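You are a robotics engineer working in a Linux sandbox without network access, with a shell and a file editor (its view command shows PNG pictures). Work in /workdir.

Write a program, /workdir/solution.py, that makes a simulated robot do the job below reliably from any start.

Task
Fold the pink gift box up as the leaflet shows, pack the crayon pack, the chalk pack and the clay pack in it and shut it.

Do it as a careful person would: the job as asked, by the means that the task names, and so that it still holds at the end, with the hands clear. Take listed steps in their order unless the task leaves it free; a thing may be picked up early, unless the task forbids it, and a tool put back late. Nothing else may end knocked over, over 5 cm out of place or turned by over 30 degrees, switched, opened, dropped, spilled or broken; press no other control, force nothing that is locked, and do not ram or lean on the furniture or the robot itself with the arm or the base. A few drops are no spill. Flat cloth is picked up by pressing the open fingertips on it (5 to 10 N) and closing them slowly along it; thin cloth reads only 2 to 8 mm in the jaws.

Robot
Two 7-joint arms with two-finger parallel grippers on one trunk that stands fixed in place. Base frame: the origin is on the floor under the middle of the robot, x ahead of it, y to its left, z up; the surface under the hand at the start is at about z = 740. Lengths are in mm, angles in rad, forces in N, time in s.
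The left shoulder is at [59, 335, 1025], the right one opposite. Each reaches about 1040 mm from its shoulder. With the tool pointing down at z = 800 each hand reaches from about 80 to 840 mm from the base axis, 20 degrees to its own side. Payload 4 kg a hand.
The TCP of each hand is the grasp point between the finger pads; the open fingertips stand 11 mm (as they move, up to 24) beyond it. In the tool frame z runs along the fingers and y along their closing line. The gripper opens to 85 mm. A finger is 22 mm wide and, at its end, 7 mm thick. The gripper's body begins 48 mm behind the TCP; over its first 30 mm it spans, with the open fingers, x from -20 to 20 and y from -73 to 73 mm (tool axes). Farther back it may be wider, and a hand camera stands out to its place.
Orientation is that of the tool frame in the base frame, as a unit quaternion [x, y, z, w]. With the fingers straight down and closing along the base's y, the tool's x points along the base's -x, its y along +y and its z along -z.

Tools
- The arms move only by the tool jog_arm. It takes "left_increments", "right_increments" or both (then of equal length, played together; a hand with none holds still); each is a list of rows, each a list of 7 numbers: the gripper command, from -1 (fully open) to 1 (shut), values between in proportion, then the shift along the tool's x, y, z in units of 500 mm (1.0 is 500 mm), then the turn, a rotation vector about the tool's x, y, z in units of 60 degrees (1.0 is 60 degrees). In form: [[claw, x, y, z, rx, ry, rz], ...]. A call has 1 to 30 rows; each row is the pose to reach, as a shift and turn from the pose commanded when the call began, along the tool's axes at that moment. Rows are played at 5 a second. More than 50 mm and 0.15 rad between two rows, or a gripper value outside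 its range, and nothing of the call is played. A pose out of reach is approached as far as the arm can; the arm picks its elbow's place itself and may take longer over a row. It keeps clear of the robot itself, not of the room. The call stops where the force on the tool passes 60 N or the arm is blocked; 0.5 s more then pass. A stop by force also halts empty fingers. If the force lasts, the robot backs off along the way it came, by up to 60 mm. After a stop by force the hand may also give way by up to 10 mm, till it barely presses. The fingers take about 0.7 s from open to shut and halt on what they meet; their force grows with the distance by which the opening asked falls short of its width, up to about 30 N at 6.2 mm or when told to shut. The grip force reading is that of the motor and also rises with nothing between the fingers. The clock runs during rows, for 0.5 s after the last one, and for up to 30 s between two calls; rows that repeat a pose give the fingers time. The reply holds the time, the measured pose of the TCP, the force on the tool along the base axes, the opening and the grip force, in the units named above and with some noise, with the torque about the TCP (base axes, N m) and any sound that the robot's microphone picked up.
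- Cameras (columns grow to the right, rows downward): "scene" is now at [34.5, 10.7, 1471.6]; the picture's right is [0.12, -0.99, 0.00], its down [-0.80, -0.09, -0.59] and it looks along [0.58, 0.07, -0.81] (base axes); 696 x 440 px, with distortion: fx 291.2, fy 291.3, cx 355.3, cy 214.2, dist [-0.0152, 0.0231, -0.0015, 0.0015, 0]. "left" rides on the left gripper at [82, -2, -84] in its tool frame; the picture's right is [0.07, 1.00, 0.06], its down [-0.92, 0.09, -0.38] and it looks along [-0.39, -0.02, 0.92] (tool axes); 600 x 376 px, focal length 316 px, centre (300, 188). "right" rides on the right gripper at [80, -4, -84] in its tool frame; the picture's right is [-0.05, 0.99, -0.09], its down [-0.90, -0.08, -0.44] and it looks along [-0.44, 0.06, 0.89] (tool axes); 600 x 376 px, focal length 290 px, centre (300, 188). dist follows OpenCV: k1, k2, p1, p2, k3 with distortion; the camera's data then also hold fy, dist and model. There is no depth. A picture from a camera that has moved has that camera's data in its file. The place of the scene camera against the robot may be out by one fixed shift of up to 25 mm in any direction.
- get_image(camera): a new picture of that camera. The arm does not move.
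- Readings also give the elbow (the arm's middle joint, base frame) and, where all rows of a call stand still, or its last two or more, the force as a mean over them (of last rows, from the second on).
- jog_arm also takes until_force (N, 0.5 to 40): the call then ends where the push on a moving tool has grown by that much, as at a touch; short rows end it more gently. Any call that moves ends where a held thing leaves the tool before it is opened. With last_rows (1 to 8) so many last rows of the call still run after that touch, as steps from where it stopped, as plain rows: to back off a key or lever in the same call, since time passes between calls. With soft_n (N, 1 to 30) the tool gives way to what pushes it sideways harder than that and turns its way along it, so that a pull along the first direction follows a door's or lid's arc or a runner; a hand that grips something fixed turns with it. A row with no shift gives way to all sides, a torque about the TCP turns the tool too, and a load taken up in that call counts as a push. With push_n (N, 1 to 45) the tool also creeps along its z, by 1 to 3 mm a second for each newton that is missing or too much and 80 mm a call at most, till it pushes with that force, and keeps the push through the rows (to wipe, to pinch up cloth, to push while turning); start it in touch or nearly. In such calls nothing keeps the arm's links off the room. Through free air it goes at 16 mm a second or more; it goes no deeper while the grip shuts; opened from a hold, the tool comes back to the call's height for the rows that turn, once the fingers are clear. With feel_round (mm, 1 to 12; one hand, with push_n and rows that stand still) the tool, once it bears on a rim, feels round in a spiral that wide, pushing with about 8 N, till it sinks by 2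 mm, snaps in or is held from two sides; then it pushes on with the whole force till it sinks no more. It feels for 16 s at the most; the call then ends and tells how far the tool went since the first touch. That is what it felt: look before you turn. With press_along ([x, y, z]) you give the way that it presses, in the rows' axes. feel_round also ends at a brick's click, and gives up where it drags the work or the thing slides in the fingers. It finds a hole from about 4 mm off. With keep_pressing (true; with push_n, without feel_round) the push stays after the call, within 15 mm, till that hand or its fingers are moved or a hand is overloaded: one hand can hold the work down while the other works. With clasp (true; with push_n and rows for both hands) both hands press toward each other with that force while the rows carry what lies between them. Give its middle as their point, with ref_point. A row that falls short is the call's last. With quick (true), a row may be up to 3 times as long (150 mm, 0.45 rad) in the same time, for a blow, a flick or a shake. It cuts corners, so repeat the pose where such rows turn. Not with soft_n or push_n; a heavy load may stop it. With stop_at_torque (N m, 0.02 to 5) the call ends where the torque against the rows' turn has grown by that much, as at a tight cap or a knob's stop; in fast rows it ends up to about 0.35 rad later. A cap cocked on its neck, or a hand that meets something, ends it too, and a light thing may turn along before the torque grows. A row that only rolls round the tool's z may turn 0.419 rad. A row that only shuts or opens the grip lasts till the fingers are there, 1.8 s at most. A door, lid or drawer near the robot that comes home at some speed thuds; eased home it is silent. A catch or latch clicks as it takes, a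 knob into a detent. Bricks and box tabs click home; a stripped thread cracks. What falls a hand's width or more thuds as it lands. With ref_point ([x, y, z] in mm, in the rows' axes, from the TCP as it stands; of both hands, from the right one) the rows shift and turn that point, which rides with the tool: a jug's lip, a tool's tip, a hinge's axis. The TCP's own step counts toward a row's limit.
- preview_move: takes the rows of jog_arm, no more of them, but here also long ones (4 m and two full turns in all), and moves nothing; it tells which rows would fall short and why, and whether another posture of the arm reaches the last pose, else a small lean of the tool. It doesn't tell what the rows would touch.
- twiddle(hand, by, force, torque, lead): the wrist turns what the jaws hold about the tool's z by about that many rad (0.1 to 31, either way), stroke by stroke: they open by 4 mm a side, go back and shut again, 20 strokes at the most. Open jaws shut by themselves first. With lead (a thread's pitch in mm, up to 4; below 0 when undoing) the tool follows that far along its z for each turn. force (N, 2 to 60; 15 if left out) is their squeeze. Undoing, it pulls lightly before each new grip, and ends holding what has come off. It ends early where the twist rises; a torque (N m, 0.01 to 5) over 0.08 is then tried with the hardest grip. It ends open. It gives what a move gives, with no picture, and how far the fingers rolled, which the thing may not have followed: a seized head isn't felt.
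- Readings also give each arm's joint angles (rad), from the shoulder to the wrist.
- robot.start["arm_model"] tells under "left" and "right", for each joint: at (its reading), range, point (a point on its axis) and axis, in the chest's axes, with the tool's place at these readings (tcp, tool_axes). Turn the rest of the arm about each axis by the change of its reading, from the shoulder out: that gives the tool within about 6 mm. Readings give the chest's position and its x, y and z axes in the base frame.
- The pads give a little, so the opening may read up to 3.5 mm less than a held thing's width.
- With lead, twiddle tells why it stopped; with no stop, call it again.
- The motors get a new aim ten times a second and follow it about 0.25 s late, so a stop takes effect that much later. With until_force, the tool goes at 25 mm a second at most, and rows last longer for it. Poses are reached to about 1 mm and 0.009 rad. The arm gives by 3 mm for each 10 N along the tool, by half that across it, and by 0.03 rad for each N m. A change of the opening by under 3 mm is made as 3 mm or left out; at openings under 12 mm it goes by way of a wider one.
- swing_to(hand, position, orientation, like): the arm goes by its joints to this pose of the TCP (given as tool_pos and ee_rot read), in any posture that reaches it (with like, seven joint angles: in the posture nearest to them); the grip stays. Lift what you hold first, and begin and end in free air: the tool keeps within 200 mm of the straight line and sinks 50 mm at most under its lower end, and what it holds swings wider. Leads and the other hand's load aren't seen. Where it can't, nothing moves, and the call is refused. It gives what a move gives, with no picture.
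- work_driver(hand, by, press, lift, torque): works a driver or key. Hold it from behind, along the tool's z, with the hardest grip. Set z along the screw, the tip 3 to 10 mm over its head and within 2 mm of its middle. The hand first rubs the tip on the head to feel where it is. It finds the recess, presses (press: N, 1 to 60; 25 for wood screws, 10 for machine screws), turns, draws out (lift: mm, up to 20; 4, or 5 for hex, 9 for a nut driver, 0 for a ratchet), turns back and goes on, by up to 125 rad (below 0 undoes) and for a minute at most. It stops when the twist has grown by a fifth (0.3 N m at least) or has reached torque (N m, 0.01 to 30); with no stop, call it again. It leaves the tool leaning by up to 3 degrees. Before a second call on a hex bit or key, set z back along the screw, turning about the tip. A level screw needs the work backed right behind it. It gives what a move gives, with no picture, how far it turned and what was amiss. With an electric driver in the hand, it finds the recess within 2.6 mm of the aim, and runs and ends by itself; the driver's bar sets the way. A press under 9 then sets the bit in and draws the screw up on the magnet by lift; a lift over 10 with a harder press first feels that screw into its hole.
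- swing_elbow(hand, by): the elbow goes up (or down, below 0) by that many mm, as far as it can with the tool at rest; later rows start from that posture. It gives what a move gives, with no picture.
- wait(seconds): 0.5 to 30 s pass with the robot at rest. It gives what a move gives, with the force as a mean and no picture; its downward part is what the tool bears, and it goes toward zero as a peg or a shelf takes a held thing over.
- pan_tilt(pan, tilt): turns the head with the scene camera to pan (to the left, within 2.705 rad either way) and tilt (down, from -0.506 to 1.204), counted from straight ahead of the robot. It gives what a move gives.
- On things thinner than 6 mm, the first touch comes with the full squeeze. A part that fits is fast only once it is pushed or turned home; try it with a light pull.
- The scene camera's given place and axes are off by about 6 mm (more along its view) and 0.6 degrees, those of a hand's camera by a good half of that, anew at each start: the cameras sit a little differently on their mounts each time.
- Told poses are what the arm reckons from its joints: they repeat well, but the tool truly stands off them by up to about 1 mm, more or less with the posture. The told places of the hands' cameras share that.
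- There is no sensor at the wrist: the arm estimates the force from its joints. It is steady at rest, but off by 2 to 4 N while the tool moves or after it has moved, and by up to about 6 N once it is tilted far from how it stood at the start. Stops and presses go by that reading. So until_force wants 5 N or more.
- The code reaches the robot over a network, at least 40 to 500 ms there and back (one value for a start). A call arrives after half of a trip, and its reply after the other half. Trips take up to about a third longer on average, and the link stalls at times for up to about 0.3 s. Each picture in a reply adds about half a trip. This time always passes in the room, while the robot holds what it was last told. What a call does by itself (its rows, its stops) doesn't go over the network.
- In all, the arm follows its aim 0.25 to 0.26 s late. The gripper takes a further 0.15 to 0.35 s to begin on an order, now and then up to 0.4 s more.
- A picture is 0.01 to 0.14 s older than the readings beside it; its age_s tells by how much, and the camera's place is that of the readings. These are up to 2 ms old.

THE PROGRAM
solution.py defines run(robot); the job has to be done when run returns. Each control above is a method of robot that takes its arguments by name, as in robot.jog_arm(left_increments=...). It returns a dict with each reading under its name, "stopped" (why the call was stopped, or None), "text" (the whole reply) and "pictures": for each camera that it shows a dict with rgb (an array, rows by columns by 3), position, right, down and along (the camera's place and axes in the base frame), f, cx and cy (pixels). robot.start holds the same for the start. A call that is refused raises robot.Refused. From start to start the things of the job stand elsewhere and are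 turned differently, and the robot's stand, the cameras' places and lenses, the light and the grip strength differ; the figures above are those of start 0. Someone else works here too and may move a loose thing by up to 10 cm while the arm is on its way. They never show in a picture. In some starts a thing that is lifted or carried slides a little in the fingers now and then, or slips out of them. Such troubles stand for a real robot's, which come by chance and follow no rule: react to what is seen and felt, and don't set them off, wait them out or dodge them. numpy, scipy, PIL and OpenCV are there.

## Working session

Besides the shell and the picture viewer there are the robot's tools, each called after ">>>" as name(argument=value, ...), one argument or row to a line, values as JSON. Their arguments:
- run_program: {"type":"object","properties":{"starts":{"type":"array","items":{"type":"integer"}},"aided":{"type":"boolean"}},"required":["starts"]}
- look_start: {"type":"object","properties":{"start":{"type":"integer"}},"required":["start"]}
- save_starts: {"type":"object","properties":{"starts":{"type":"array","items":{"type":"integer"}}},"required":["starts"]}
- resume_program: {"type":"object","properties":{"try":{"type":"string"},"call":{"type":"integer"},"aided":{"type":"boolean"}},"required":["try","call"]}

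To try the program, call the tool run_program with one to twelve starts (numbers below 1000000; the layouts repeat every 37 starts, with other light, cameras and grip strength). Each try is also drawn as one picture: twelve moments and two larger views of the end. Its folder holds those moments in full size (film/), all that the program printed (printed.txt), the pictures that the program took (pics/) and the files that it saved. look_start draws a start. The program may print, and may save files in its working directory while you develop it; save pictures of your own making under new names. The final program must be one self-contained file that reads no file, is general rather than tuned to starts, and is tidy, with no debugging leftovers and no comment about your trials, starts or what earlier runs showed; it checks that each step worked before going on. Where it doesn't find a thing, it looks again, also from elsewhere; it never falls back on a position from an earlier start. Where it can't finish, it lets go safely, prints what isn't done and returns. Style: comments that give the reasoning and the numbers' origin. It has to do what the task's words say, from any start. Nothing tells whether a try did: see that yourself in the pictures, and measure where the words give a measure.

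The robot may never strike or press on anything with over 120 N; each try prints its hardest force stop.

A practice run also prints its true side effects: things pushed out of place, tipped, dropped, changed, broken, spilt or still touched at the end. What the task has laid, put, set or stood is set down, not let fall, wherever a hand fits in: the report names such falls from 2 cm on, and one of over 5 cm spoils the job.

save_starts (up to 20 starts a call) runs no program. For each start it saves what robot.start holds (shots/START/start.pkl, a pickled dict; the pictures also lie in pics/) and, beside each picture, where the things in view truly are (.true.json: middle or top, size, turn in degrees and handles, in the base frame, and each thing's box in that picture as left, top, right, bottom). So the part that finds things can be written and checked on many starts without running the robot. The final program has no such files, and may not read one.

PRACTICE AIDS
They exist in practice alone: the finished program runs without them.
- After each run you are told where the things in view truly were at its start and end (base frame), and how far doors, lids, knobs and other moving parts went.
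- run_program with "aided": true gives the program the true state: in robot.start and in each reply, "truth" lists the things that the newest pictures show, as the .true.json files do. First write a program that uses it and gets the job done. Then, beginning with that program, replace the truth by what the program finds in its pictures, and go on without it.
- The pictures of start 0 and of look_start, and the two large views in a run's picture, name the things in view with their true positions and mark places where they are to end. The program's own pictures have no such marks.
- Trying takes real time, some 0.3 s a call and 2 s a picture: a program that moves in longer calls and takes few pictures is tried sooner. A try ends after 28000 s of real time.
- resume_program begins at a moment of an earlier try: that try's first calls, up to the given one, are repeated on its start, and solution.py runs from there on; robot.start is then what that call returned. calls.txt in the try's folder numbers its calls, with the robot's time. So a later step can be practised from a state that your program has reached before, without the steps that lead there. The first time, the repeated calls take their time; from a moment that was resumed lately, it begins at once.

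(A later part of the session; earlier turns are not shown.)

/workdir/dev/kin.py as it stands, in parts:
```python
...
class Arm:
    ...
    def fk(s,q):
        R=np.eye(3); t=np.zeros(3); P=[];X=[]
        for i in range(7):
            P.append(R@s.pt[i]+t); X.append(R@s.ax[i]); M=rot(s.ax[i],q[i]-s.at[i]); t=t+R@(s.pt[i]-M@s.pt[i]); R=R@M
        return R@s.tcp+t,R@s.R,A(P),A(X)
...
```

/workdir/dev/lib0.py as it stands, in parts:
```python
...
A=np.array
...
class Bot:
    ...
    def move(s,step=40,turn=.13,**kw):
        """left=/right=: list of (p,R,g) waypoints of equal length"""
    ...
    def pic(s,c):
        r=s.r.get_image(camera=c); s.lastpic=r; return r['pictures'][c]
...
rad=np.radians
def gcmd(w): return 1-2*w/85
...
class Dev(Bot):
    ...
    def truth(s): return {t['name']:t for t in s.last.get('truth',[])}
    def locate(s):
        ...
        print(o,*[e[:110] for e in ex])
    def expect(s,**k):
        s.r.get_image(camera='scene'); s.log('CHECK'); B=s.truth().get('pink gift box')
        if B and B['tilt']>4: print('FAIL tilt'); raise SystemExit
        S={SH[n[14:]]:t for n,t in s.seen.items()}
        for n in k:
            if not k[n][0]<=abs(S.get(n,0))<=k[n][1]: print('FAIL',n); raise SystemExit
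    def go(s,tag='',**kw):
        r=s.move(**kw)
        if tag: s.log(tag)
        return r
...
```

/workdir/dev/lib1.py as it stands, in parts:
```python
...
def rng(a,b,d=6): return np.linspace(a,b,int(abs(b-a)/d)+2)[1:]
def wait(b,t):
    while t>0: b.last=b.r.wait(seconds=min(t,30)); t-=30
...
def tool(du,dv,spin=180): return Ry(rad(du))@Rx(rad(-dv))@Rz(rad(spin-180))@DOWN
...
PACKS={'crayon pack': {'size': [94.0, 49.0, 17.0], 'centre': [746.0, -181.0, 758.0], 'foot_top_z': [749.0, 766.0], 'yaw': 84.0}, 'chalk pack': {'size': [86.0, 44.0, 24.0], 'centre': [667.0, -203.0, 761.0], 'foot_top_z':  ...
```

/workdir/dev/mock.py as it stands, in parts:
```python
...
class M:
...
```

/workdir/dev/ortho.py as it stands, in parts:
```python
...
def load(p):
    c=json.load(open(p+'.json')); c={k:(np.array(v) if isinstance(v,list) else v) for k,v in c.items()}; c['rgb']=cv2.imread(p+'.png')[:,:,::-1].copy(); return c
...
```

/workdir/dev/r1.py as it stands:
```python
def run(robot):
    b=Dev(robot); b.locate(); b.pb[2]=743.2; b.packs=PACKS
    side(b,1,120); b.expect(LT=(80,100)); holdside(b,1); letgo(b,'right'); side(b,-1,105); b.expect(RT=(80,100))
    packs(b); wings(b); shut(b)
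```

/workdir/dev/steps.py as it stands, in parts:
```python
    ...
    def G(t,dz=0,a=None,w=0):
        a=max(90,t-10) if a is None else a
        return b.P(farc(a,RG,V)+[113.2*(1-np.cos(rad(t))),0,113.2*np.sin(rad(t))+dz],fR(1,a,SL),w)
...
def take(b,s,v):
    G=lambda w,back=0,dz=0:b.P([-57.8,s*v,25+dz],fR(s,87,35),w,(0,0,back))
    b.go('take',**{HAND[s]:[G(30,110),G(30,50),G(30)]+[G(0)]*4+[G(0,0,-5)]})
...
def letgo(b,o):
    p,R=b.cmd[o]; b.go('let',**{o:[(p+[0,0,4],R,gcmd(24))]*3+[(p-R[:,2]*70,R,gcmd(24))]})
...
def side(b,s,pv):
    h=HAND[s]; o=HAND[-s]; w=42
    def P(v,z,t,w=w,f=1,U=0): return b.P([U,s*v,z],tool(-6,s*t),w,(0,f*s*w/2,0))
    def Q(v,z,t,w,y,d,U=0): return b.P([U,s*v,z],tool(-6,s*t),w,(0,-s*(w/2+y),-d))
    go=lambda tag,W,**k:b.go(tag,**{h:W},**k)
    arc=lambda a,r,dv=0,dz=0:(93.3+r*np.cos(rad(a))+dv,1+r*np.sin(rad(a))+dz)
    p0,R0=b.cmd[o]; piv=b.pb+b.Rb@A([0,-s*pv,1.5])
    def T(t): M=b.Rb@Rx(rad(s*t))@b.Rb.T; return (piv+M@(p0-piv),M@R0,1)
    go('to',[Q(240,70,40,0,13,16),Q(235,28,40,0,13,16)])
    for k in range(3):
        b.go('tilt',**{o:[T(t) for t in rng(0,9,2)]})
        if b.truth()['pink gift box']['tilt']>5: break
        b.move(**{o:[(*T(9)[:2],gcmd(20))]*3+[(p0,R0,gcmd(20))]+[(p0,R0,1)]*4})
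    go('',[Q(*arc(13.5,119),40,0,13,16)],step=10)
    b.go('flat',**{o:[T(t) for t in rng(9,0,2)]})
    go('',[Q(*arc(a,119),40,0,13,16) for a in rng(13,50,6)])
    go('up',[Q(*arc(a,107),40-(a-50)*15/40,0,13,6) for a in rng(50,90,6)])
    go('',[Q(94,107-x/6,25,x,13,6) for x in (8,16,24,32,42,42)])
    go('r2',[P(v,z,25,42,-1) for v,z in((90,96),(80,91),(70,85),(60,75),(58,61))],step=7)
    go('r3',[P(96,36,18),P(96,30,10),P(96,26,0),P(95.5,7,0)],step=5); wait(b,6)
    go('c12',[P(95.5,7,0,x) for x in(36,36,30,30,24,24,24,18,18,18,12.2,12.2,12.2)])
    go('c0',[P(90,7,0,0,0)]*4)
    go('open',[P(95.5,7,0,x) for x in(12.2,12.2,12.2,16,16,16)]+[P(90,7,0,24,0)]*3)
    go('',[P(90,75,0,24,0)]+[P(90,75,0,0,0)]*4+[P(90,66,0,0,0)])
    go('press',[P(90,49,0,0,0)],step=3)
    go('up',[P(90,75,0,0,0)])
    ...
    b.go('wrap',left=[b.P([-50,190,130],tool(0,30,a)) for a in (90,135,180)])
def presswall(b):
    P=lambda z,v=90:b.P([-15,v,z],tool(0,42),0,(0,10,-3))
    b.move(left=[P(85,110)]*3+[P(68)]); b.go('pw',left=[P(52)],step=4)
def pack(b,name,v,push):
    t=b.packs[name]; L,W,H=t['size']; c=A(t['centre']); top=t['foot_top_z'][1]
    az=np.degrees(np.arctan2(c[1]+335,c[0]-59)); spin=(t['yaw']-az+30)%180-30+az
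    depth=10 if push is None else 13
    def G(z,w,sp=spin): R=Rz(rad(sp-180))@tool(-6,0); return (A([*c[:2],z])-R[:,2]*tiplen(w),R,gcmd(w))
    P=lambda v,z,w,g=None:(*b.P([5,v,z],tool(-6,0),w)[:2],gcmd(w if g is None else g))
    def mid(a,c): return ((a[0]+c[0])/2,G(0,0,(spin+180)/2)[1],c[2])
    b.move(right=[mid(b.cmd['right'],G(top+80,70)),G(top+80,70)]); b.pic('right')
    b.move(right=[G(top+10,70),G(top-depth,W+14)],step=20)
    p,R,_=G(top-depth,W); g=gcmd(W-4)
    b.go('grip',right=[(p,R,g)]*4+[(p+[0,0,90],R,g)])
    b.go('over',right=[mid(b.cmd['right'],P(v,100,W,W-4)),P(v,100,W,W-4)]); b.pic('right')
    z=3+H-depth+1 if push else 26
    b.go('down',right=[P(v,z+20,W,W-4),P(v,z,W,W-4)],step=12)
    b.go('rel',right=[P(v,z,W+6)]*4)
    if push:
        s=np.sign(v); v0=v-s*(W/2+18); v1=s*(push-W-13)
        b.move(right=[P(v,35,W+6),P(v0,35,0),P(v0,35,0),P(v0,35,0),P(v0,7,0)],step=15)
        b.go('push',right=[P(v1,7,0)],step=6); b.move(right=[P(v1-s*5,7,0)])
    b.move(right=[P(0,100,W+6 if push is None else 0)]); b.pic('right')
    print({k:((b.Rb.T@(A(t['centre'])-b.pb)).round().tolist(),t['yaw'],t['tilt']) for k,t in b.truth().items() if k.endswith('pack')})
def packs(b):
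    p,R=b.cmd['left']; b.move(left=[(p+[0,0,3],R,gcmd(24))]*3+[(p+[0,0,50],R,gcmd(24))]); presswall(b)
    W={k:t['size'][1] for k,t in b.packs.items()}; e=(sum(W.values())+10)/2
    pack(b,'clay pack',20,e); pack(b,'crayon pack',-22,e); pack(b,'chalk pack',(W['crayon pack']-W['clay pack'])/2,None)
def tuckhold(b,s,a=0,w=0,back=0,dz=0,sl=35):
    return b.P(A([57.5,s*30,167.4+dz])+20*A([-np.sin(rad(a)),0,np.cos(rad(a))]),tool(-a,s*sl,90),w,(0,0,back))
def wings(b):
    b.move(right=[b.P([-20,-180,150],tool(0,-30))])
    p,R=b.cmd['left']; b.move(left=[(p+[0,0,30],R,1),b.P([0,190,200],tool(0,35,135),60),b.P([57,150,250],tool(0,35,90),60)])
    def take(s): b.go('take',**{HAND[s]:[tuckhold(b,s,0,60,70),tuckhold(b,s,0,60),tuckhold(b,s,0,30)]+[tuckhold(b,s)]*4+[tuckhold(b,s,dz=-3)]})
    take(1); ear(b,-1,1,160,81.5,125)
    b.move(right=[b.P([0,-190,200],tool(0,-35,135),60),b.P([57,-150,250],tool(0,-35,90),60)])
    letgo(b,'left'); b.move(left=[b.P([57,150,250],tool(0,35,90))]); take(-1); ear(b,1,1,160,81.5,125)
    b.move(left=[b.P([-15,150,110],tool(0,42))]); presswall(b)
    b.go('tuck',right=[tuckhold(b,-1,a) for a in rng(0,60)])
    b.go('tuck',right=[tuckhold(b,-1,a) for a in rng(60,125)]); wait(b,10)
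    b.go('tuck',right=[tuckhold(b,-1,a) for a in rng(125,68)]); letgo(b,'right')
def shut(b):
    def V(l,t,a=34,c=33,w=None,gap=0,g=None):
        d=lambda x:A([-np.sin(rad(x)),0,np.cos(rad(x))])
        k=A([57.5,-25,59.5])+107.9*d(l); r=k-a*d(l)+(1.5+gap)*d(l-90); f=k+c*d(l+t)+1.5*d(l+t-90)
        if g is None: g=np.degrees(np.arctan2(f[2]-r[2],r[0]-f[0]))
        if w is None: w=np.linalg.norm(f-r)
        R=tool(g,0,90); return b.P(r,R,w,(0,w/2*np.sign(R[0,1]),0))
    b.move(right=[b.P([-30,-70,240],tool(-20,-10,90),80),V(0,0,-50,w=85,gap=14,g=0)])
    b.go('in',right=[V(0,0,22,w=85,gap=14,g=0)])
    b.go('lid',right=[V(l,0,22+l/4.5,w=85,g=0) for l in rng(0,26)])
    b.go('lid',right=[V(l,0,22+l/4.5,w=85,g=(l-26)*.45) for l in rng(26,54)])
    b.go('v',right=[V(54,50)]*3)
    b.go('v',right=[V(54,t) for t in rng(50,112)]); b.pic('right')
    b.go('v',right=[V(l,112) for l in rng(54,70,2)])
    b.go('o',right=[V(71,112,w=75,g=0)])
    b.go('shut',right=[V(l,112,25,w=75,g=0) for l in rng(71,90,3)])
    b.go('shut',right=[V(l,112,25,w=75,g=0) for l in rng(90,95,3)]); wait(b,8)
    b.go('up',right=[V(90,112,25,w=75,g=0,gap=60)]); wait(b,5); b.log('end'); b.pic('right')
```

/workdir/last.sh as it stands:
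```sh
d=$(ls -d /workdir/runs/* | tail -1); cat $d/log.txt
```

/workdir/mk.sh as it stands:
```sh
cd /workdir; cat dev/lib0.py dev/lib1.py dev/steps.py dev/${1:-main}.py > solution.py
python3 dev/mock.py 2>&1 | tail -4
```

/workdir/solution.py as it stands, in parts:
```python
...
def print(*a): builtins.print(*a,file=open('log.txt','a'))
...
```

```bash
cd /workdir && sh last.sh | sed 's/ E[0-9]*,[0-9]*//' | cut -c1-200 | head -60
```

```text
to 237s box[0, 0, 2] y-2 t0 rfe=93 F=87 rbe=94 B=88 lfe=96 |l 3,235,7 F2,0,-0 w0.0 |r -57,-39,23 F-1,-1,8 w3.3
tilt 239s box[-1, -3, 15] y-2 t8 RO=7 |l 3,235,8 F2,-0,0 w0.0 |r -58,-44,31 F-0,1,3 w2.7
flat 242s box[-1, -1, 2] y-2 t0 LI=4 LT=5 RO=1 LO=10 lbe=94 |l 2,209,8 F2,2,-2 w0.0 |r -58,-40,23 F-2,-6,10 w2.7
up 248s box[-1, -1, 2] y-2 t0 LI=6 LT=7 LO=84 |l 2,101,97 F0,0,-1 w0.0 |r -58,-40,23 F-2,-5,10 w2.7
r2 254s box[-1, -1, 2] y-2 t0 LT=78 LI=11 LO=90 |l 2,76,53 F1,1,3 w42.0 |r -58,-40,23 F-2,-5,9 w2.7
r3 257s box[-1, -1, 2] y-2 t0 LI=47 LT=98 lfe=91 lbe=91 |l 1,75,7 F0,0,2 w42.3 |r -58,-39,23 F-2,-4,8 w2.7
c12 267s box[0, -1, 5] y-2 t4 LI=108 lfe=90 LT=70 F=91 B=86 |l 1,89,7 F-0,1,1 w11.1 |r -57,-39,23 F-2,-3,7 w2.7
c0 269s box[0, -1, 5] y-2 t4  |l 1,90,7 F-0,3,1 w9.3 |r -57,-39,23 F-2,-2,7 w2.7
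open 271s box[0, -1, 2] y-2 t0 LI=101 LT=78 F=87 |l 0,90,7 F-0,-0,0 w23.7 |r -57,-39,23 F-2,-2,7 w2.7
press 277s box[0, -1, 2] y-2 t0 LT=94 LI=87 |l 1,89,61 F-6,0,28 w0.0 |r -57,-39,23 F-1,-2,7 w2.7 heard: click, click
up 278s box[0, -1, 2] y-2 t0  |l 0,90,75 F-1,-1,0 w0.0 |r -57,-39,23 F-2,-2,7 w2.7
CHECK 278s box[0, -1, 2] y-2 t0  |l 0,90,75 F-1,-1,0 w0.0 |r -57,-39,23 F-2,-2,7 w2.7
hold 282s box[0, -1, 2] y-2 t0  |l -9,90,35 F-2,1,8 w9.6 |r -57,-39,23 F-1,-2,6 w3.3
let 284s box[0, -1, 2] y-2 t0  |l -9,89,34 F-2,1,9 w9.6 |r -62,-80,77 F1,-1,2 w24.0
to 288s box[1, -1, 2] y-2 t0 B=88 |l -8,89,34 F-0,0,6 w9.6 |r 1,-236,5 F-0,-2,4 w0.0
tilt 290s box[0, 0, 15] y-2 t9  |l -9,95,34 F-0,1,-1 w9.6 |r 1,-236,5 F-0,-2,4 w0.0
flat 294s box[1, -1, 2] y-2 t0 RI=4 RT=4 RO=9 |l -9,90,34 F-3,2,5 w9.6 |r 1,-210,7 F-0,-4,1 w0.0
up 298s box[1, -1, 2] y-2 t0 RI=6 RT=7 RO=84 |l -9,90,34 F-4,2,8 w9.6 |r -0,-103,95 F0,-2,2 w0.0
r2 304s box[1, 0, 2] y-2 t0 RT=87 RI=10 RO=90 |l -9,90,34 F-2,3,5 w9.6 |r -1,-78,50 F-0,-0,4 w42.9
r3 306s box[1, -1, 2] y-1 t0 RI=46 RT=99 |l -9,89,34 F-3,2,4 w9.6 |r -1,-76,6 F-2,-1,8 w43.2
  STOP stopped in row 13 (right hand): the held thing left the tool; the commanded pose is now the measured one
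  STOP stopped in row 1 (right hand): the held thing left the tool; the commanded pose is now the measured one
c12 320s box[0, -1, 2] y-2 t0 RI=99 rfe=90 RT=80 rbe=90 |l -9,90,33 F-0,2,3 w9.6 |r -0,-90,7 F-3,1,0 w11.1
c0 323s box[0, -1, 2] y-2 t0  |l -10,90,33 F-2,2,4 w9.6 |r -0,-91,7 F-4,-3,2 w9.3
open 325s box[0, -1, 2] y-2 t0  |l -10,90,33 F-2,2,2 w9.6 |r -0,-90,7 F-3,1,0 w24.3
press 330s box[0, -1, 2] y-2 t0 RT=89 RI=91 |l -10,90,33 F-1,1,1 w9.6 |r -0,-89,61 F-5,-3,20 w0.0
up 331s box[0, -1, 2] y-2 t0  |l -10,90,33 F-3,1,3 w9.6 |r -1,-90,75 F-2,0,0 w0.0
CHECK 331s box[0, -1, 2] y-2 t0  |l -10,90,33 F-3,1,3 w9.6 |r -1,-90,75 F-2,0,0 w0.0
pw 338s box[-1, -1, 2] y-2 t0 LT=92 |l -15,80,63 F-2,1,12 w0.0 |r -0,-90,75 F-1,1,2 w0.0
grip 348s box[0, -1, 2] y-1 t0 F=89 |l -15,80,63 F-2,1,12 w0.0 |r 152,-405,103 F-2,-1,-0 w37.5
over 351s box[8, 147, 3] y-52 t1 rw=15 lid=8 B=91 tk=3 |l -15,80,56 F0,-0,-1 w0.0 |r 4,20,99 F1,-1,1 w38.1
down 354s box[45, 132, 2] y268 t0  |l -14,84,56 F1,6,-2 w0.0 |r 6,19,11 F-4,-8,6 w38.1
rel 356s box[45, 133, 2] y268 t0  |l -15,85,56 F1,7,-2 w0.0 |r 6,18,10 F-1,-8,6 w44.4
push 361s box[42, 130, 2] y268 t0  |l -15,82,56 F2,2,-1 w0.0 |r 6,18,7 F-0,-6,1 w0.0
{'crayon pack': ([304.0, -365.0, 15.0], 84.0, 0), 'chalk pack': ([226.0, -389.0, 18.0], -95.0, 0), 'clay pack': ([4.0, 49.0, 10.0], -1.0, 0)}
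grip 373s box[41, 128, 2] y268 t0 lid=6 |l -15,80,56 F2,-0,-1 w0.0 |r 304,-365,100 F-3,3,2 w49.2
  STOP stopped in row 9 (right hand): the held thing left the tool; the commanded pose is now the measured one
over 378s box[41, 128, 2] y268 t0  |l -15,80,56 F2,-0,-1 w0.0 |r 5,-22,99 F-1,-0,-0 w44.7
down 380s box[41, 128, 2] y268 t0  |l -15,80,56 F2,-0,-1 w0.0 |r 5,-22,7 F-3,-0,2 w44.7
rel 382s box[41, 128, 2] y268 t0  |l -15,80,56 F2,-0,-1 w0.0 |r 5,-22,8 F-2,1,3 w54.9
push 386s box[41, 129, 2] y268 t0 tk=1 |l -15,81,56 F3,-0,-1 w0.0 |r 5,-9,8 F-2,2,3 w0.0
{'crayon pack': ([162.0, -203.0, 9.0], 129.0, 0), 'chalk pack': ([226.0, -389.0, 18.0], -95.0, 0), 'clay pack': ([4.0, 51.0, 10.0], -2.0, 0)}
grip 398s box[41, 129, 2] y268 t0  |l -15,81,56 F2,0,-1 w0.0 |r 226,-390,109 F-1,0,-0 w44.1
over 402s box[41, 129, 2] y268 t0  |l -15,81,56 F3,-0,-1 w0.0 |r 6,5,100 F-2,1,1 w44.1
down 405s box[41, 129, 2] y268 t0  |l -15,81,56 F3,-0,-1 w0.0 |r 5,6,26 F-2,-2,1 w44.1
rel 406s box[41, 129, 2] y268 t0  |l -15,81,56 F2,0,-1 w0.0 |r 5,6,26 F-1,0,4 w50.4
{'crayon pack': ([162.0, -203.0, 9.0], 129.0, 0), 'chalk pack': ([4.0, 7.0, 12.0], -2.0, 0), 'clay pack': ([4.0, 51.0, 10.0], -2.0, 0)}
take 418s box[41, 128, 2] y269 t0 lw=39 |l 57,30,185 F-0,-0,-2 w0.0 |r -20,-180,150 F-1,0,1 w0.0
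off 440s box[41, 128, 2] y269 t0  |l 57,30,185 F0,0,-1 w0.0 |r 23,-112,196 F-0,-1,2 w0.0
let 446s box[41, 128, 2] y269 t0  |l 57,71,242 F1,-1,-2 w24.0 |r 57,-150,251 F-1,-3,2 w59.7
take 451s box[41, 128, 2] y269 t0  |l 57,150,250 F-0,-1,-1 w0.0 |r 58,-30,185 F-2,-1,4 w0.0
off 475s box[42, 130, 2] y269 t0  |l 23,113,195 F2,-0,-1 w0.0 |r 57,-30,185 F-3,-1,3 w0.0
pw 480s box[41, 129, 2] y269 t0  |l -16,80,57 F1,-0,-2 w0.0 |r 57,-30,185 F-1,-1,3 w0.0
tuck 483s box[41, 129, 2] y269 t0  |l -16,80,57 F1,-0,-2 w0.0 |r 40,-30,179 F1,2,3 w0.0
  STOP stopped in row 11 (right hand): the arm was blocked (hand on something outside); the commanded pose is now the measured one
ABORT 487s box[41, 129, 2] y269 t0  |l -16,80,57 F0,-1,-2 w0.0 |r 28,-30,173 F1,-3,4 w0.0 the right wrist leant on something, up to 46 N hardest press of base, trunk or arm so far: 44 N stops so far: 
```

```bash
cd /workdir
python3 - <<'E'
s=open('dev/steps.py').read()
a=s.index("def presswall"); e=s.index("def pack(b,name")
s=s[:a]+'''def presswall(b):
    P=lambda z,v=95:b.P([-22,v,z],tool(0,25,90),36,(-3,0,0))
    b.move(left=[P(90,115)]*3+[P(68)]); b.go('pw',left=[P(50)],step=4)
'''+s[e:]
s=s.replace("    b.move(right=[mid(b.cmd['right'],G(top+80,70)),G(top+80,70)]); b.pic('right')","    b.move(right=[P(-230,100,70)]); b.move(right=[mid(b.cmd['right'],G(top+80,70)),G(top+80,70)]); b.pic('right')")
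s=s.replace("b.go('over',right=[mid(b.cmd['right'],P(v,100,W,W-4)),P(v,100,W,W-4)])","b.go('over',right=[mid(b.cmd['right'],P(-230,100,W,W-4)),P(-230,100,W,W-4),P(v,100,W,W-4)])")
s=s.replace("+[(p+[0,0,50],R,gcmd(24))]); presswall(b)","+[(p+[0,0,50],R,gcmd(24))]+[b.P([-45,130,100],tool(0,20,a),24) for a in (180,135,90)]); presswall(b)")
s=s.replace("def tuckhold(b,s,a=0,w=0,back=0,dz=0,sl=35):\n    return b.P(A([57.5,s*30,167.4+dz])","def tuckhold(b,s,a=0,w=0,back=0,dz=0,sl=35):\n    l=rad(a*.15)\n    return b.P(A([57.5+107.9*np.sin(l),s*30,59.5+107.9*np.cos(l)+dz])")
s=s.replace("b.move(left=[(p+[0,0,30],R,1),b.P([0,190,200],tool(0,35,135),60),b.P([57,150,250],tool(0,35,90),60)])","b.move(left=[(p+[0,0,30],R,None),b.P([-20,170,230],tool(0,35,90),60),b.P([57,100,260],tool(0,35,90),60)])")
s=s.replace("b.move(left=[b.P([-15,150,110],tool(0,42))]); presswall(b)","b.move(left=[b.P([-30,170,200],tool(0,30,a),36) for a in (180,135,90)]); presswall(b)")
s=s.replace("b.move(left=[b.P([57,150,250],tool(0,35,90))]); take(-1)","b.move(left=[b.P([57,170,250],tool(0,35,a)) for a in (90,135,180)]); take(-1)")
a=s.index("    b.go('tuck',right=[tuckhold(b,-1,a) for a in rng(0,60)])"); e=s.index("def shut(b)")
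s=s[:a]+'''    b.go('tuck',right=[tuckhold(b,-1,a) for a in rng(0,82)]); wait(b,5)
    b.go('tuck',right=[tuckhold(b,-1,a) for a in rng(82,46)]); letgo(b,'right')
'''+s[e:]
s=s.replace("def V(l,t,a=34,c=33","def V(l,t,a=34,c=28").replace("A([57.5,-25,59.5])","A([57.5,-10,59.5])").replace("[V(54,50)]*3","[V(54,35)]*3").replace("rng(50,112)","rng(35,109)").replace("V(l,112) for l in rng(54,70,2)","V(l,109) for l in rng(54,71,2)")
s=s.replace("        if b.truth()['pink gift box']['tilt']>5: break","        if b.truth()['pink gift box']['tilt']>5 or 'stopped' not in b.last or not b.last['text']: break")
open('dev/steps.py','w').write(s)
open('dev/r1.py','w').write('''def run(robot):
    b=Dev(robot); b.locate(); b.pb[2]=743.2; b.packs=PACKS
    packs(b); wings(b); shut(b)
''')
E
sh mk.sh main; sh mk.sh r1; grep -E ' 33[0-4]\.' runs/051_start30/calls.txt
```

```text
mock ok 67 short in calls [(1, 'l'), (2, 'l'), (3, 'l'), (35, 'l'), (36, 'l'), (43, 'l'), (44, 'l'), (51, 'l'), (52, 'l'), (53, 'l')] ('max left elbow y', np.float64(712.0), 'call', 51)
105 330.3 s jog_arm
106 331.3 s jog_arm
107 331.7 s get_image
108 333.7 s jog_arm
```

```bash
cd /workdir && sed -i "s/^    def expect(s,\*\*k):/    def expect(s,**k):\n        if not s.last['text']: return/" dev/lib0.py && sh mk.sh main; sh mk.sh r1 >/dev/null
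```

```text
mock ok 157 short in calls [] ('max left elbow y', np.float64(474.0), 'call', 59)
```

>>> resume_program(
  try="051_start30",
  call=106,
  aided=true,
)

```text
start 30: the program ran to its end; ended at 553 s after 84 calls; force stops 0; side effects: gift box left side is still touched; gift box left roll is still touched; picture: runs/052_start30/film.png
truly, at the start (base frame, mm): pink gift box middle [450.0, 192.0, 745.0], turned -92.0 degrees; crayon pack middle [746.0, -181.0, 758.0], turned 84.0 degrees; pink gift box inside top [454.0, 192.0, 746.0], turned -92.0 degrees; chalk pack middle [667.0, -203.0, 761.0], turned -95.0 degrees; clay pack middle [593.0, -215.0, 759.0], turned -42.0 degrees; orange paint bottle middle [447.0, -338.0, 806.0], turned -78.0 degrees; gift board middle [678.0, -205.0, 746.0], turned 104.0 degrees; pink gift box front wall middle [365.0, 195.0, 745.0], turned to 0.0 degrees (shut 90.0, open 0.0); pink gift box right inner wall middle [443.0, 5.0, 745.0], turned to 0.0 degrees (shut 90.0, open 0.0); pink gift box right outer wall middle [446.0, 69.0, 745.0], turned to -0.0 degrees (shut 90.0, open 0.0); pink gift box back wall middle [536.0, 189.0, 745.0], turned to -0.0 degrees (shut 90.0, open 0.0); pink gift box right front ear middle [362.0, 80.0, 745.0], turned to -0.0 degrees (shut 90.0, open 0.0); pink gift box right wall top middle [444.0, 37.0, 745.0], turned to 0.0 degrees (shut 90.0, open 0.0); pink gift box left outer wall middle [455.0, 314.0, 745.0], turned to -0.0 degrees (shut 90.0, open 0.0); pink gift box left front ear middle [371.0, 310.0, 745.0], turned to -0.0 degrees (shut 90.0, open 0.0); pink gift box right back ear middle [530.0, 74.0, 745.0], turned to 0.0 degrees (shut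 90.0, open 0.0)
truly, at the end (base frame, mm): pink gift box middle [456.0, 192.0, 745.0], turned -92.0 degrees; crayon pack middle [459.0, 145.0, 755.0], turned 177.0 degrees; pink gift box inside top [460.0, 192.0, 746.0], turned -92.0 degrees; chalk pack middle [459.0, 196.0, 758.0], turned -3.0 degrees; clay pack middle [464.0, 243.0, 756.0], turned -1.0 degrees; pink gift box left wall top middle [458.0, 282.0, 803.0], turned to 91.9 degrees (shut 90.0, open 0.0); pink gift box left front ear middle [426.0, 283.0, 773.0], turned to 89.6 degrees (shut 90.0, open 0.0); pink gift box left outer wall middle [458.0, 285.0, 774.0], turned to 89.6 degrees (shut 90.0, open 0.0); pink gift box left lid wing middle [458.0, 273.0, 779.0], turned to 93.1 degrees (shut 90.0, open 0.0); pink gift box left inner wall middle [458.0, 278.0, 774.0], turned to 87.4 degrees (shut 90.0, open 0.0); pink gift box left back ear middle [489.0, 281.0, 772.0], turned to 89.5 degrees (shut 90.0, open 0.0); pink gift box lid middle [456.0, 192.0, 800.0], turned to 91.2 degrees (shut 90.0, open 0.0); pink gift box front wall middle [399.0, 194.0, 773.0], turned to 89.3 degrees (shut 90.0, open 0.0); pink gift box tuck flap middle [402.0, 194.0, 773.0], turned to 88.3 degrees (shut 90.0, open 0.0); pink gift box right wall top middle [453.0, 102.0, 803.0], turned to 89.3 degrees (shut 90.0, open 0.0); pink gift box right front ear middle [421.0, 103.0, 773.0], turned to 89.5 degrees (shut 90.0, open 0.0)
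truly, parts that move: pink gift box front wall turns from 90 (shut) to 0 (open) degrees: 0 at the start, 0 to 90.6 on the way, 89.3 at the end; pink gift box right inner wall turns from 90 (shut) to 0 (open) degrees: 0 at the start, 0 to 99.2 on the way, 90 at the end; pink gift box right outer wall turns from 90 (shut) to 0 (open) degrees: -0 at the start, -0 to 90.5 on the way, 89.5 at the end; pink gift box back wall turns from 90 (shut) to 0 (open) degrees: -0 at the start, -0 to 90 on the way, 89.4 at the end; pink gift box right front ear turns from 90 (shut) to 0 (open) degrees: -0 at the start, -0 to 93.3 on the way, 89.5 at the end; pink gift box right wall top turns from 90 (shut) to 0 (open) degrees: 0 at the start, 0 to 98.6 on the way, 89.3 at the end; pink gift box left outer wall turns from 90 (shut) to 0 (open) degrees: -0 at the start, -0 to 90.5 on the way, 89.6 at the end; pink gift box left front ear turns from 90 (shut) to 0 (open) degrees: -0 at the start, -0 to 95.6 on the way, 89.6 at the end
```

```bash
cd /workdir && sh last.sh | sed 's/ E[0-9]*,[0-9]*//' | cut -c1-200 | head -60
```

```text
pw 340s box[-1, 0, 2] y-2 t0 LT=92 RT=89 lfe=90 LO=90 LI=87 RI=90 RO=90 lbe=90 rfe=90 rbe=90 |l -21,98,58 F-1,0,20 w37.5 |r -0,-89,75 F-2,-0,0 w0.0
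grip 350s box[-1, 0, 2] y-2 t0 F=89 B=89 |l -20,97,58 F-1,0,20 w37.5 |r 152,-403,102 F0,1,3 w38.1
over 354s box[-1, 0, 2] y-2 t0  |l -20,97,58 F-1,1,21 w37.5 |r 7,20,100 F-2,-1,-1 w38.1
down 357s box[-1, 0, 2] y-2 t0  |l -20,97,58 F-1,0,20 w37.5 |r 7,19,10 F-2,1,4 w38.1
rel 359s box[-1, 0, 2] y-2 t0  |l -20,97,58 F-1,1,21 w37.5 |r 6,20,10 F-2,1,4 w44.4
push 364s box[-1, 0, 2] y-2 t0  |l -20,97,58 F-1,0,20 w37.5 |r 7,19,7 F-3,-0,3 w0.0
{'crayon pack': ([305.0, -364.0, 15.0], 84.0, 0), 'chalk pack': ([227.0, -388.0, 18.0], -95.0, 0), 'clay pack': ([7.0, 51.0, 13.0], -1.0, 0)}
grip 380s box[-1, 0, 2] y-2 t0  |l -20,97,58 F-1,0,21 w37.5 |r 304,-365,101 F-2,1,1 w49.5
over 385s box[-1, 0, 2] y-2 t0  |l -20,97,58 F-1,0,21 w37.5 |r 5,-22,99 F-1,-2,0 w49.5
down 388s box[-1, 0, 2] y-2 t0  |l -20,97,58 F-1,0,20 w37.5 |r 6,-22,10 F-3,-1,7 w49.5
rel 390s box[-1, 0, 2] y-2 t0  |l -20,97,58 F-1,0,20 w37.5 |r 6,-22,9 F-2,0,3 w55.5
push 394s box[-1, 0, 2] y-2 t0  |l -20,98,58 F-1,1,21 w37.5 |r 6,-9,7 F-2,2,2 w0.0
{'crayon pack': ([5.0, -47.0, 12.0], 177.0, 0), 'chalk pack': ([227.0, -388.0, 18.0], -95.0, 0), 'clay pack': ([7.0, 51.0, 13.0], -1.0, 0)}
grip 410s box[-1, 0, 2] y-2 t0  |l -20,97,58 F-1,1,21 w37.5 |r 226,-389,112 F-1,-0,0 w44.1
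over 414s box[-1, 0, 2] y-2 t0  |l -20,98,58 F-1,0,20 w37.5 |r 5,5,99 F-0,0,-1 w44.1
down 417s box[-1, 0, 2] y-2 t0  |l -20,97,58 F-1,0,20 w37.5 |r 6,5,26 F-2,0,2 w44.1
rel 419s box[-1, 0, 2] y-2 t0  |l -20,97,58 F-1,1,21 w37.5 |r 6,5,26 F-0,1,3 w50.4
{'crayon pack': ([5.0, -47.0, 12.0], 177.0, 0), 'chalk pack': ([3.0, 4.0, 15.0], -3.0, 0), 'clay pack': ([7.0, 51.0, 13.0], -1.0, 0)}
take 430s box[-1, 0, 2] y-2 t0  |l 58,30,186 F1,-0,2 w3.3 |r -20,-180,151 F-2,0,2 w0.0
off 452s box[-1, 1, 2] y-2 t0 rw=95 |l 58,30,186 F1,-0,2 w3.3 |r 24,-113,195 F-1,1,2 w0.0
let 458s box[-1, 1, 2] y-2 t0  |l 58,69,241 F1,1,-2 w24.0 |r 57,-150,251 F-1,-1,2 w60.0
take 467s box[-1, 0, 2] y-2 t0  |l 58,168,249 F0,0,-2 w0.0 |r 59,-30,187 F-2,0,4 w3.3
off 490s box[-1, -1, 2] y-2 t0 lw=93 |l 24,112,193 F1,1,-1 w0.0 |r 59,-31,187 F0,-1,6 w3.3
pw 499s box[-1, -1, 2] y-2 t0  |l -21,97,57 F-3,1,22 w37.5 |r 59,-31,187 F0,-1,5 w3.3
tuck 503s box[-1, -1, 2] y-2 t0 tk=92 lid=-7 |l -21,97,57 F-3,1,22 w37.5 |r 60,-31,170 F-3,-4,8 w3.3
tuck 511s box[0, -1, 2] y-2 t0 tk=52 lid=-4 |l -21,97,57 F-3,0,21 w37.2 |r 56,-31,182 F-0,-3,6 w3.3
let 513s box[0, -1, 2] y-2 t0 lid=-1 |l -20,97,57 F-3,1,21 w37.5 |r 14,-71,221 F1,0,4 w24.0
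in 517s box[0, -1, 2] y-2 t0  |l -20,97,57 F-2,0,22 w37.2 |r 31,-10,146 F-0,1,2 w84.9
lid 519s box[0, -1, 2] y-2 t0 lid=22 |l -20,97,57 F-3,1,22 w37.2 |r -18,-10,133 F2,1,4 w85.2
lid 521s box[0, -1, 2] y-2 t0 lid=49 |l -20,97,57 F-2,0,21 w37.2 |r -42,-10,116 F0,2,6 w85.2
v 523s box[0, -1, 2] y-2 t0  |l -20,97,57 F-3,0,22 w37.2 |r -29,-10,115 F-2,-1,4 w60.3
  STOP stopped in row 13 (right hand): the held thing left the tool; the commanded pose is now the measured one
v 528s box[1, -1, 2] y-2 t0 tk=104 lid=53 |l -20,97,57 F-0,0,19 w36.9 |r -22,-10,102 F-6,-0,8 w39.6
v 531s box[2, -1, 2] y-2 t0 tk=106 lid=71 |l -21,97,57 F0,-0,20 w36.9 |r -30,-9,75 F-3,1,5 w39.6
o 533s box[2, -1, 2] y-2 t0 tk=102 |l -20,97,57 F-1,1,20 w36.9 |r -51,-9,83 F-1,-1,0 w75.3
shut 535s box[1, -1, 2] y-2 t0 tk=91 lid=88 |l -20,97,57 F-1,0,20 w36.9 |r -63,-9,61 F-0,1,6 w75.9
shut 536s box[1, -1, 2] y-2 t0 tk=88 lid=91 |l -20,97,57 F-1,1,20 w36.9 |r -62,-10,56 F-2,-1,9 w76.8
up 546s box[1, -1, 2] y-2 t0  |l -20,98,57 F-1,0,20 w36.9 |r -63,-10,119 F-1,2,1 w75.3
end 552s box[2, -1, 2] y-2 t0  |l -20,98,57 F-0,1,20 w36.9 |r -63,-9,120 F-2,2,2 w75.3
```

```bash
cd /workdir
cp dev/steps.py dev/steps_ok052.py; cp dev/lib1.py dev/lib1_ok052.py; ls runs/052_start30/pics runs/052_start30/film | head -50
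```

```text
runs/052_start30/film:
00_233s.png
01_245s.png
02_278s.png
03_294s.png
04_330s.png
05_350s.png
06_392s.png
07_414s.png
08_463s.png
09_490s.png
10_545s.png
11_553s.png

runs/052_start30/pics:
149_right.json
149_right.png
154_right.json
154_right.png
161_right.json
161_right.png
165_right.json
165_right.png
169_right.json
169_right.png
177_right.json
177_right.png
180_right.json
180_right.png
185_right.json
185_right.png
189_right.json
189_right.png
227_right.json
227_right.png
236_right.json
236_right.png
```

View /workdir/runs/052_start30/film.png

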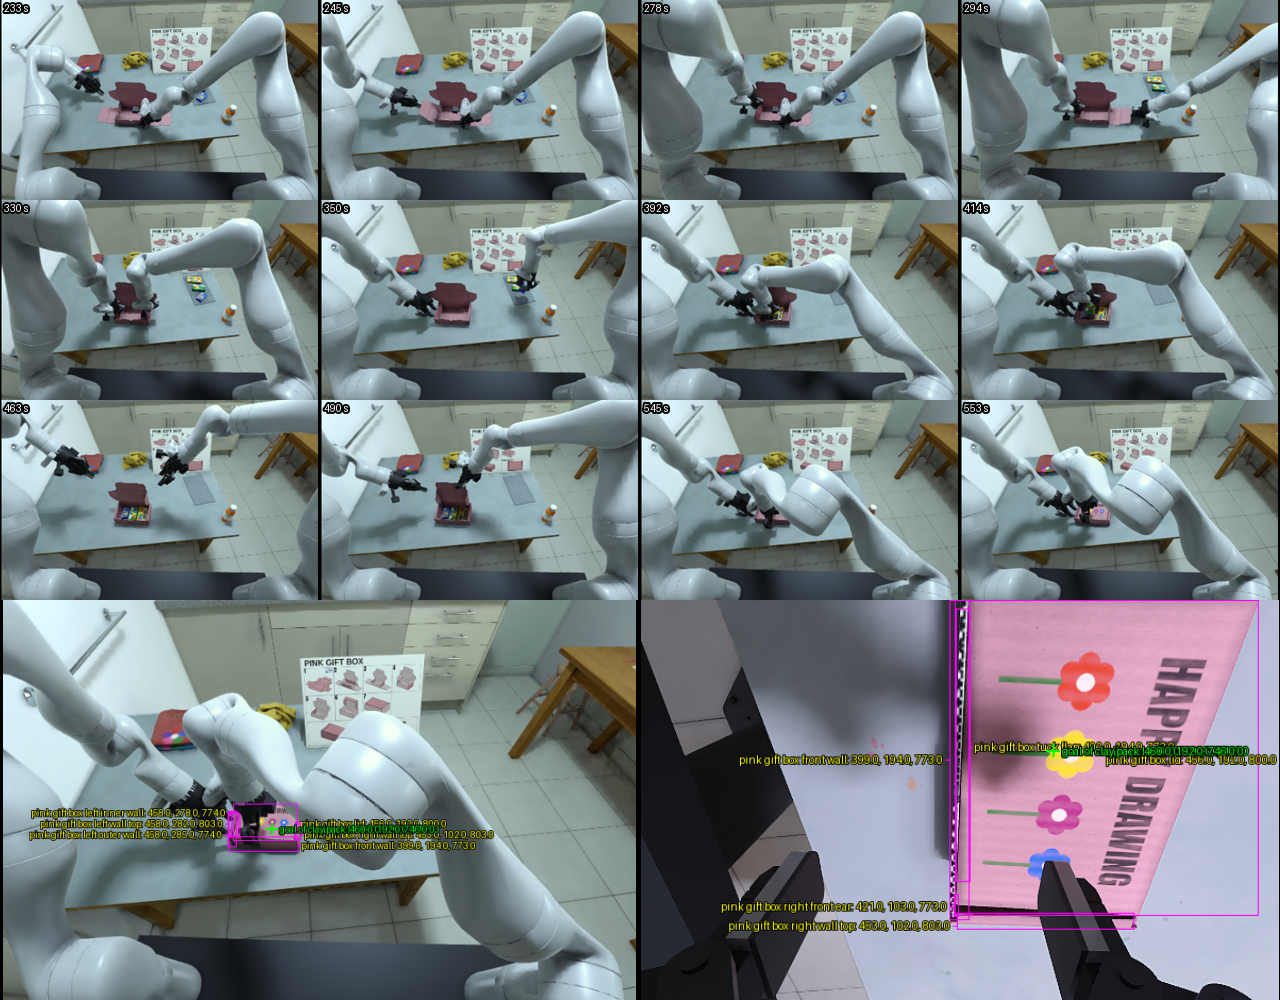

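```bash
cd /workdir && sh mk.sh main && cat > dev/feas.py <<'E'
import sys,os,runpy,pickle,numpy as np
sys.path.insert(0,'/workdir/dev')
from mock import *
def segd(a,b,c,d):
    t=np.linspace(0,1,9)[:,None]; P=a+(b-a)*t; Q=c+(d-c)*t
    return np.linalg.norm(P[:,None]-Q,axis=2).min()
def trial(x,y,yaw):
    G=runpy.run_path('/workdir/solution.py'); m=M(); D=G['Dev']; tags=[]
    def locate(s): s.Rb=G['Rz'](np.radians(yaw)); s.pb=A([x,y,743.])
    D.locate=locate
    import inspect
    old=m.jog_arm; names={}; near={}
    def jog(**k):
        r=old(**k); st=[f.function for f in inspect.stack(0)]; n=[f for f in st if f not in('jog','move','go','<lambda>')][0]; names[m.n]=n
        L=m.arm['left'].fk(m.q['left']); R=m.arm['right'].fk(m.q['right'])
        S=lambda F:[(F[2][3],F[2][5]),(F[2][5],F[0]-F[1][:,2]*130)]
        near[n]=min(near.get(n,999),min(segd(*a,*b) for a in S(L) for b in S(R)))
        return r
    m.jog_arm=jog
    G['run'](m)
    bad={}
    for t in m.tr:
        if t[4]>1 or t[5]>.5:
            q=t[2]; a=m.arm[t[1]]; lim=[str(i+1) for i in range(7) if min(q[i]-a.rng[i,0],a.rng[i,1]-q[i])<.01]
            bad.setdefault(names[t[0]]+'.'+t[1][0],set()).update(lim or ['far' if t[4]>1 else 'jump'])
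    ey=max(t[3][3,1] for t in m.tr); wy=max(t[3][5,1] for t in m.tr); ez=min(t[3][3,2] for t in m.tr); wx=min(t[3][5,0] for t in m.tr)
    return f"{x} {y} {yaw}: ey{ey:.0f} wy{wy:.0f} ez{ez:.0f} wx{wx:.0f} near{min(near.values()):.0f}{min(near,key=near.get)} "+' '.join(k+':'+'/'.join(sorted(v)) for k,v in bad.items())
if __name__=='__main__':
    os.chdir('/tmp')
    from multiprocessing import Pool
    P=eval(sys.argv[1])
    for r in Pool(2).starmap(trial,P): print(r)
E
python3 - <<'E'
import json
o=[]
for i in range(37):
    T={t['name']:t for t in json.load(open(f'/workdir/shots/{i}/pics/000_scene.true.json'))['things']}
    b=T['pink gift box']; o.append(f"{i}:{b['centre'][0]:.0f},{b['centre'][1]:.0f},{(b['yaw']+90+180)%360-180:.0f}")
print(' '.join(o))
E
time python3 dev/feas.py "[(x,y,a) for x in (420,500,550,600) for y in (120,220,320) for a in (-20,0,20)]"
```

```text
mock ok 157 short in calls [] ('max left elbow y', np.float64(474.0), 'call', 59)
0:501,195,-18 1:371,75,19 2:354,125,7 3:533,253,8 4:389,217,5 5:363,75,8 6:356,196,24 7:411,126,30 8:344,165,20 9:441,50,37 10:445,259,-14 11:534,250,43 12:420,307,-30 13:397,180,-19 14:455,230,-2 15:636,258,-17 16:430,79,-26 17:319,308,-2 18:407,236,-7 19:383,425,89 20:493,152,23 21:426,172,-4 22:412,278,-54 23:357,184,37 24:593,250,-26 25:617,274,1 26:368,223,44 27:358,154,-15 28:507,141,20 29:371,239,-39 30:450,192,-2 31:336,202,10 32:419,265,6 33:359,193,-1 34:588,230,-4 35:309,127,10 36:420,206,-48
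420 120 -20: ey650 wy555 ez1072 wx147 near142pack ears.r:4 side.r:4/7
420 120 0: ey557 wy574 ez1061 wx210 near142pack shut.r:jump
420 120 20: ey750 wy598 ez778 wx239 near142pack walls.r:4/6 walls.l:4/5 letgo.l:4/5 pressflap.l:4/5 over.r:2/3/4/6 ear.r:jump ear.l:4/5
420 220 -20: ey720 wy655 ez1017 wx147 near142pack walls.l:4 nudge.l:5/6 side.r:4/7
420 220 0: ey737 wy674 ez986 wx210 near142pack walls.l:4/7
420 220 20: ey750 wy698 ez791 wx215 near140side walls.r:4/5/6 walls.l:4/5 letgo.l:4/5 over.r:4/5/6/7 ear.r:5/6/7 ears.r:5/6/7 run.r:5/6/7 ear.l:4 side.r:5/6/7 pack.r:6/7 shut.r:jump
420 320 -20: ey737 wy755 ez831 wx147 near165side walls.l:4 nudge.l:5/6 side.l:5/6 pack.r:4 wings.r:jump shut.r:4
420 320 0: ey699 wy774 ez825 wx210 near154pack walls.l:4/6/7 walls.r:4 pack.r:4/6/7/jump wings.r:6/7/jump ear.r:6/7 shut.r:4/jump
420 320 20: ey748 wy798 ez809 wx215 near144pack walls.r:3/4/6 walls.l:4/7 over.r:3/4 ear.r:3/4 pack.r:4 wings.r:jump shut.r:4
500 120 -20: ey590 wy555 ez1026 wx227 near142pack walls.l:6 nudge.l:6/7 side.l:6
500 120 0: ey476 wy574 ez982 wx290 near142pack over.r:4
500 120 20: ey550 wy598 ez861 wx294 near127side walls.r:4/5/6 walls.l:jump pressflap.l:jump over.r:4/5/6/7 ear.r:4/5/6/7 ears.r:5/6/7 run.r:4/5/6/7 side.r:5/6/7 pack.r:3/6/7 wings.r:5/6/7
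500 220 -20: ey607 wy655 ez1014 wx227 near142pack walls.l:6 nudge.l:6 side.l:6 shut.r:4
500 220 0: ey555 wy674 ez777 wx290 near142pack walls.r:4 over.r:4/5/6/7 ear.r:6/7 ears.r:6/7 run.r:6/7 side.r:5/6/7 pack.r:6/7 shut.r:4
500 220 20: ey566 wy698 ez785 wx294 near142pack walls.r:3/4/6 walls.l:jump over.r:3/4/6 ear.r:3/4/6 shut.r:4/6
500 320 -20: ey635 wy755 ez853 wx227 near165side walls.l:6 ear.l:4/6/jump nudge.l:6 side.l:6 pack.r:4 wings.r:jump wings.l:6 shut.r:4/jump
500 320 0: ey688 wy774 ez819 wx290 near165side walls.r:4/5/6 over.r:4/5 ear.r:6/7 ears.r:6/7 run.r:6/7 nudge.l:6 side.l:6 side.r:6/7 pack.r:4/6/7 wings.r:6/7/jump shut.r:4
500 320 20: ey585 wy798 ez804 wx294 near165side walls.r:4/5/6 over.r:4/5/6 ear.r:4/5/6/7/jump ears.r:5/6/7 run.r:5/6/7 side.r:5/6/7 pack.r:4/6/7 wings.r:4/5/6/7/jump take.r:4 shut.r:4/jump
550 120 -20: ey609 wy555 ez835 wx277 near142pack walls.l:4/6 nudge.l:6/7 side.l:6 ear.l:4/6
550 120 0: ey438 wy574 ez786 wx340 near142pack walls.r:4/5/6 over.r:4/5/6/7 ear.r:5/6/7 ears.r:6/7 run.r:5/6/7 nudge.l:6/7 side.r:5/6/7 pack.r:6/7 shut.r:4/jump
550 120 20: ey520 wy598 ez802 wx344 near142pack walls.r:3/4/6 over.r:3/4/6 ear.r:3/4/6/7 ears.r:3/6 shut.r:4/6
550 220 -20: ey634 wy655 ez815 wx277 near153pack walls.l:6 ear.l:4/6 nudge.l:6 side.l:6 pack.r:4/jump wings.r:6/7/jump ear.r:6/7 wings.l:6 shut.r:4/jump
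550 220 0: ey625 wy674 ez788 wx340 near142pack walls.r:4/5/6 walls.l:6/jump over.r:4/5 ear.r:5/6/7 ears.r:6/7 run.r:6/7 nudge.l:6/7 side.r:5/6/7 pack.r:4/6/7 wings.r:jump shut.r:4/jump
550 220 20: ey540 wy698 ez806 wx344 near142pack walls.r:3/4/6 over.r:3/4/6 ear.r:3/4/6/7 wings.r:4 take.r:4 shut.r:4/5/6
550 320 -20: ey634 wy744 ez865 wx277 near87side walls.r:4 walls.l:6 ears.l:6 ear.l:4/6/jump nudge.l:6 side.l:4/6 side.r:4 pack.r:4/jump wings.r:4/jump wings.l:6 shut.r:4
550 320 0: ey722 wy774 ez828 wx340 near165side walls.r:4/5/6 walls.l:6 over.r:4/5 ear.r:4/6/7 ears.r:6/7 run.r:6/7 nudge.l:4/6/7 side.l:4/6 side.r:4/6/7 pack.r:4/6/7 wings.r:4/6/7/jump shut.r:4
550 320 20: ey584 wy798 ez837 wx344 near170side walls.r:4/5/6 over.r:4/5/6 ear.r:4/5/6/7 ears.r:5/7 run.r:4/5/6/7 side.r:4/5/6/7 pack.r:4/6/7 wings.r:4/5/6/7 take.r:4 shut.r:4
600 120 -20: ey511 wy555 ez867 wx327 near187side walls.l:3/4/6 ear.l:3/4/6/7 nudge.l:6/7 side.l:3/4/6/7 holdside.l:3/6/7 packs.l:3/6/7 presswall.l:3/4/6 wings.l:3/4/6/7 shut.r:4
600 120 0: ey451 wy574 ez803 wx393 near142pack walls.r:4/5/6 walls.l:4/jump over.r:4/5/6/7/jump ear.r:4/5/6/7 ears.r:5/6/7 run.r:5/6/7 nudge.l:6/7 side.l:jump side.r:5/6/7 pack.r:6/7 wings.r:5/6/7 shut.r:4/6
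600 120 20: ey492 wy598 ez780 wx394 near142pack walls.r:3/4/6 over.r:3/4/6/7 ear.r:3/4/6/7 wings.r:4 take.r:3/4 shut.r:4/6
600 220 -20: ey601 wy650 ez803 wx327 near162shut walls.r:4 walls.l:4/6 ears.l:4/6 ear.l:3/4/6 nudge.l:4/6 side.l:4/6/7 holdside.l:6/7 packs.l:6/7 pack.r:4/jump wings.r:6/7 wings.l:3/4/6 ear.r:6/7 presswall.l:3/4/6 shut.r:4
600 220 0: ey679 wy674 ez808 wx390 near165side walls.r:4/5/6 walls.l:4/6 over.r:4/5 ear.r:4/5/6/7 ears.r:6/7 run.r:6/7 nudge.l:6/7 side.l:6/jump side.r:5/6/7 pack.r:4/6/7/jump wings.r:6/7 shut.r:4
600 220 20: ey527 wy698 ez780 wx394 near151pack walls.r:3/4/6 over.r:3/4/6/7 ear.r:3/4/6/7 pack.r:4/5 wings.r:3/4 take.r:3/4 shut.r:3/4/5/6
600 320 -20: ey640 wy724 ez839 wx327 near192side walls.r:4/5/6 walls.l:4/6 over.r:4 ears.l:4/6 ear.l:3/4/6 nudge.l:4/6 side.l:3/4/6 side.r:4 pack.r:4/6/7/jump wings.r:4/jump wings.l:6 take.l:6 letgo.l:6 shut.r:4
600 320 0: ey630 wy774 ez774 wx390 near186side walls.r:4/5/6 walls.l:4/6/jump over.r:4/5 ear.r:4/5/6/7/jump ears.r:6/7 run.r:6/7 ear.l:4/6 nudge.l:6/7 side.l:4/6 side.r:4/6/7 pack.r:4/6/7 wings.r:4/jump wings.l:6 take.r:4 shut.r:4
600 320 20: ey584 wy790 ez867 wx394 near178walls walls.r:4/5/6 walls.l:4/jump over.r:4/5/6 ear.r:4/5/6/7/jump ears.r:4/5/7 run.r:4/5/6/7 nudge.l:6/7 side.r:4/5/7 pack.r:4/6/7 wings.r:4/5/7/jump take.r:4 shut.r:4
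real	0m25.091s
user	0m46.271s
sys	0m0.258s
```

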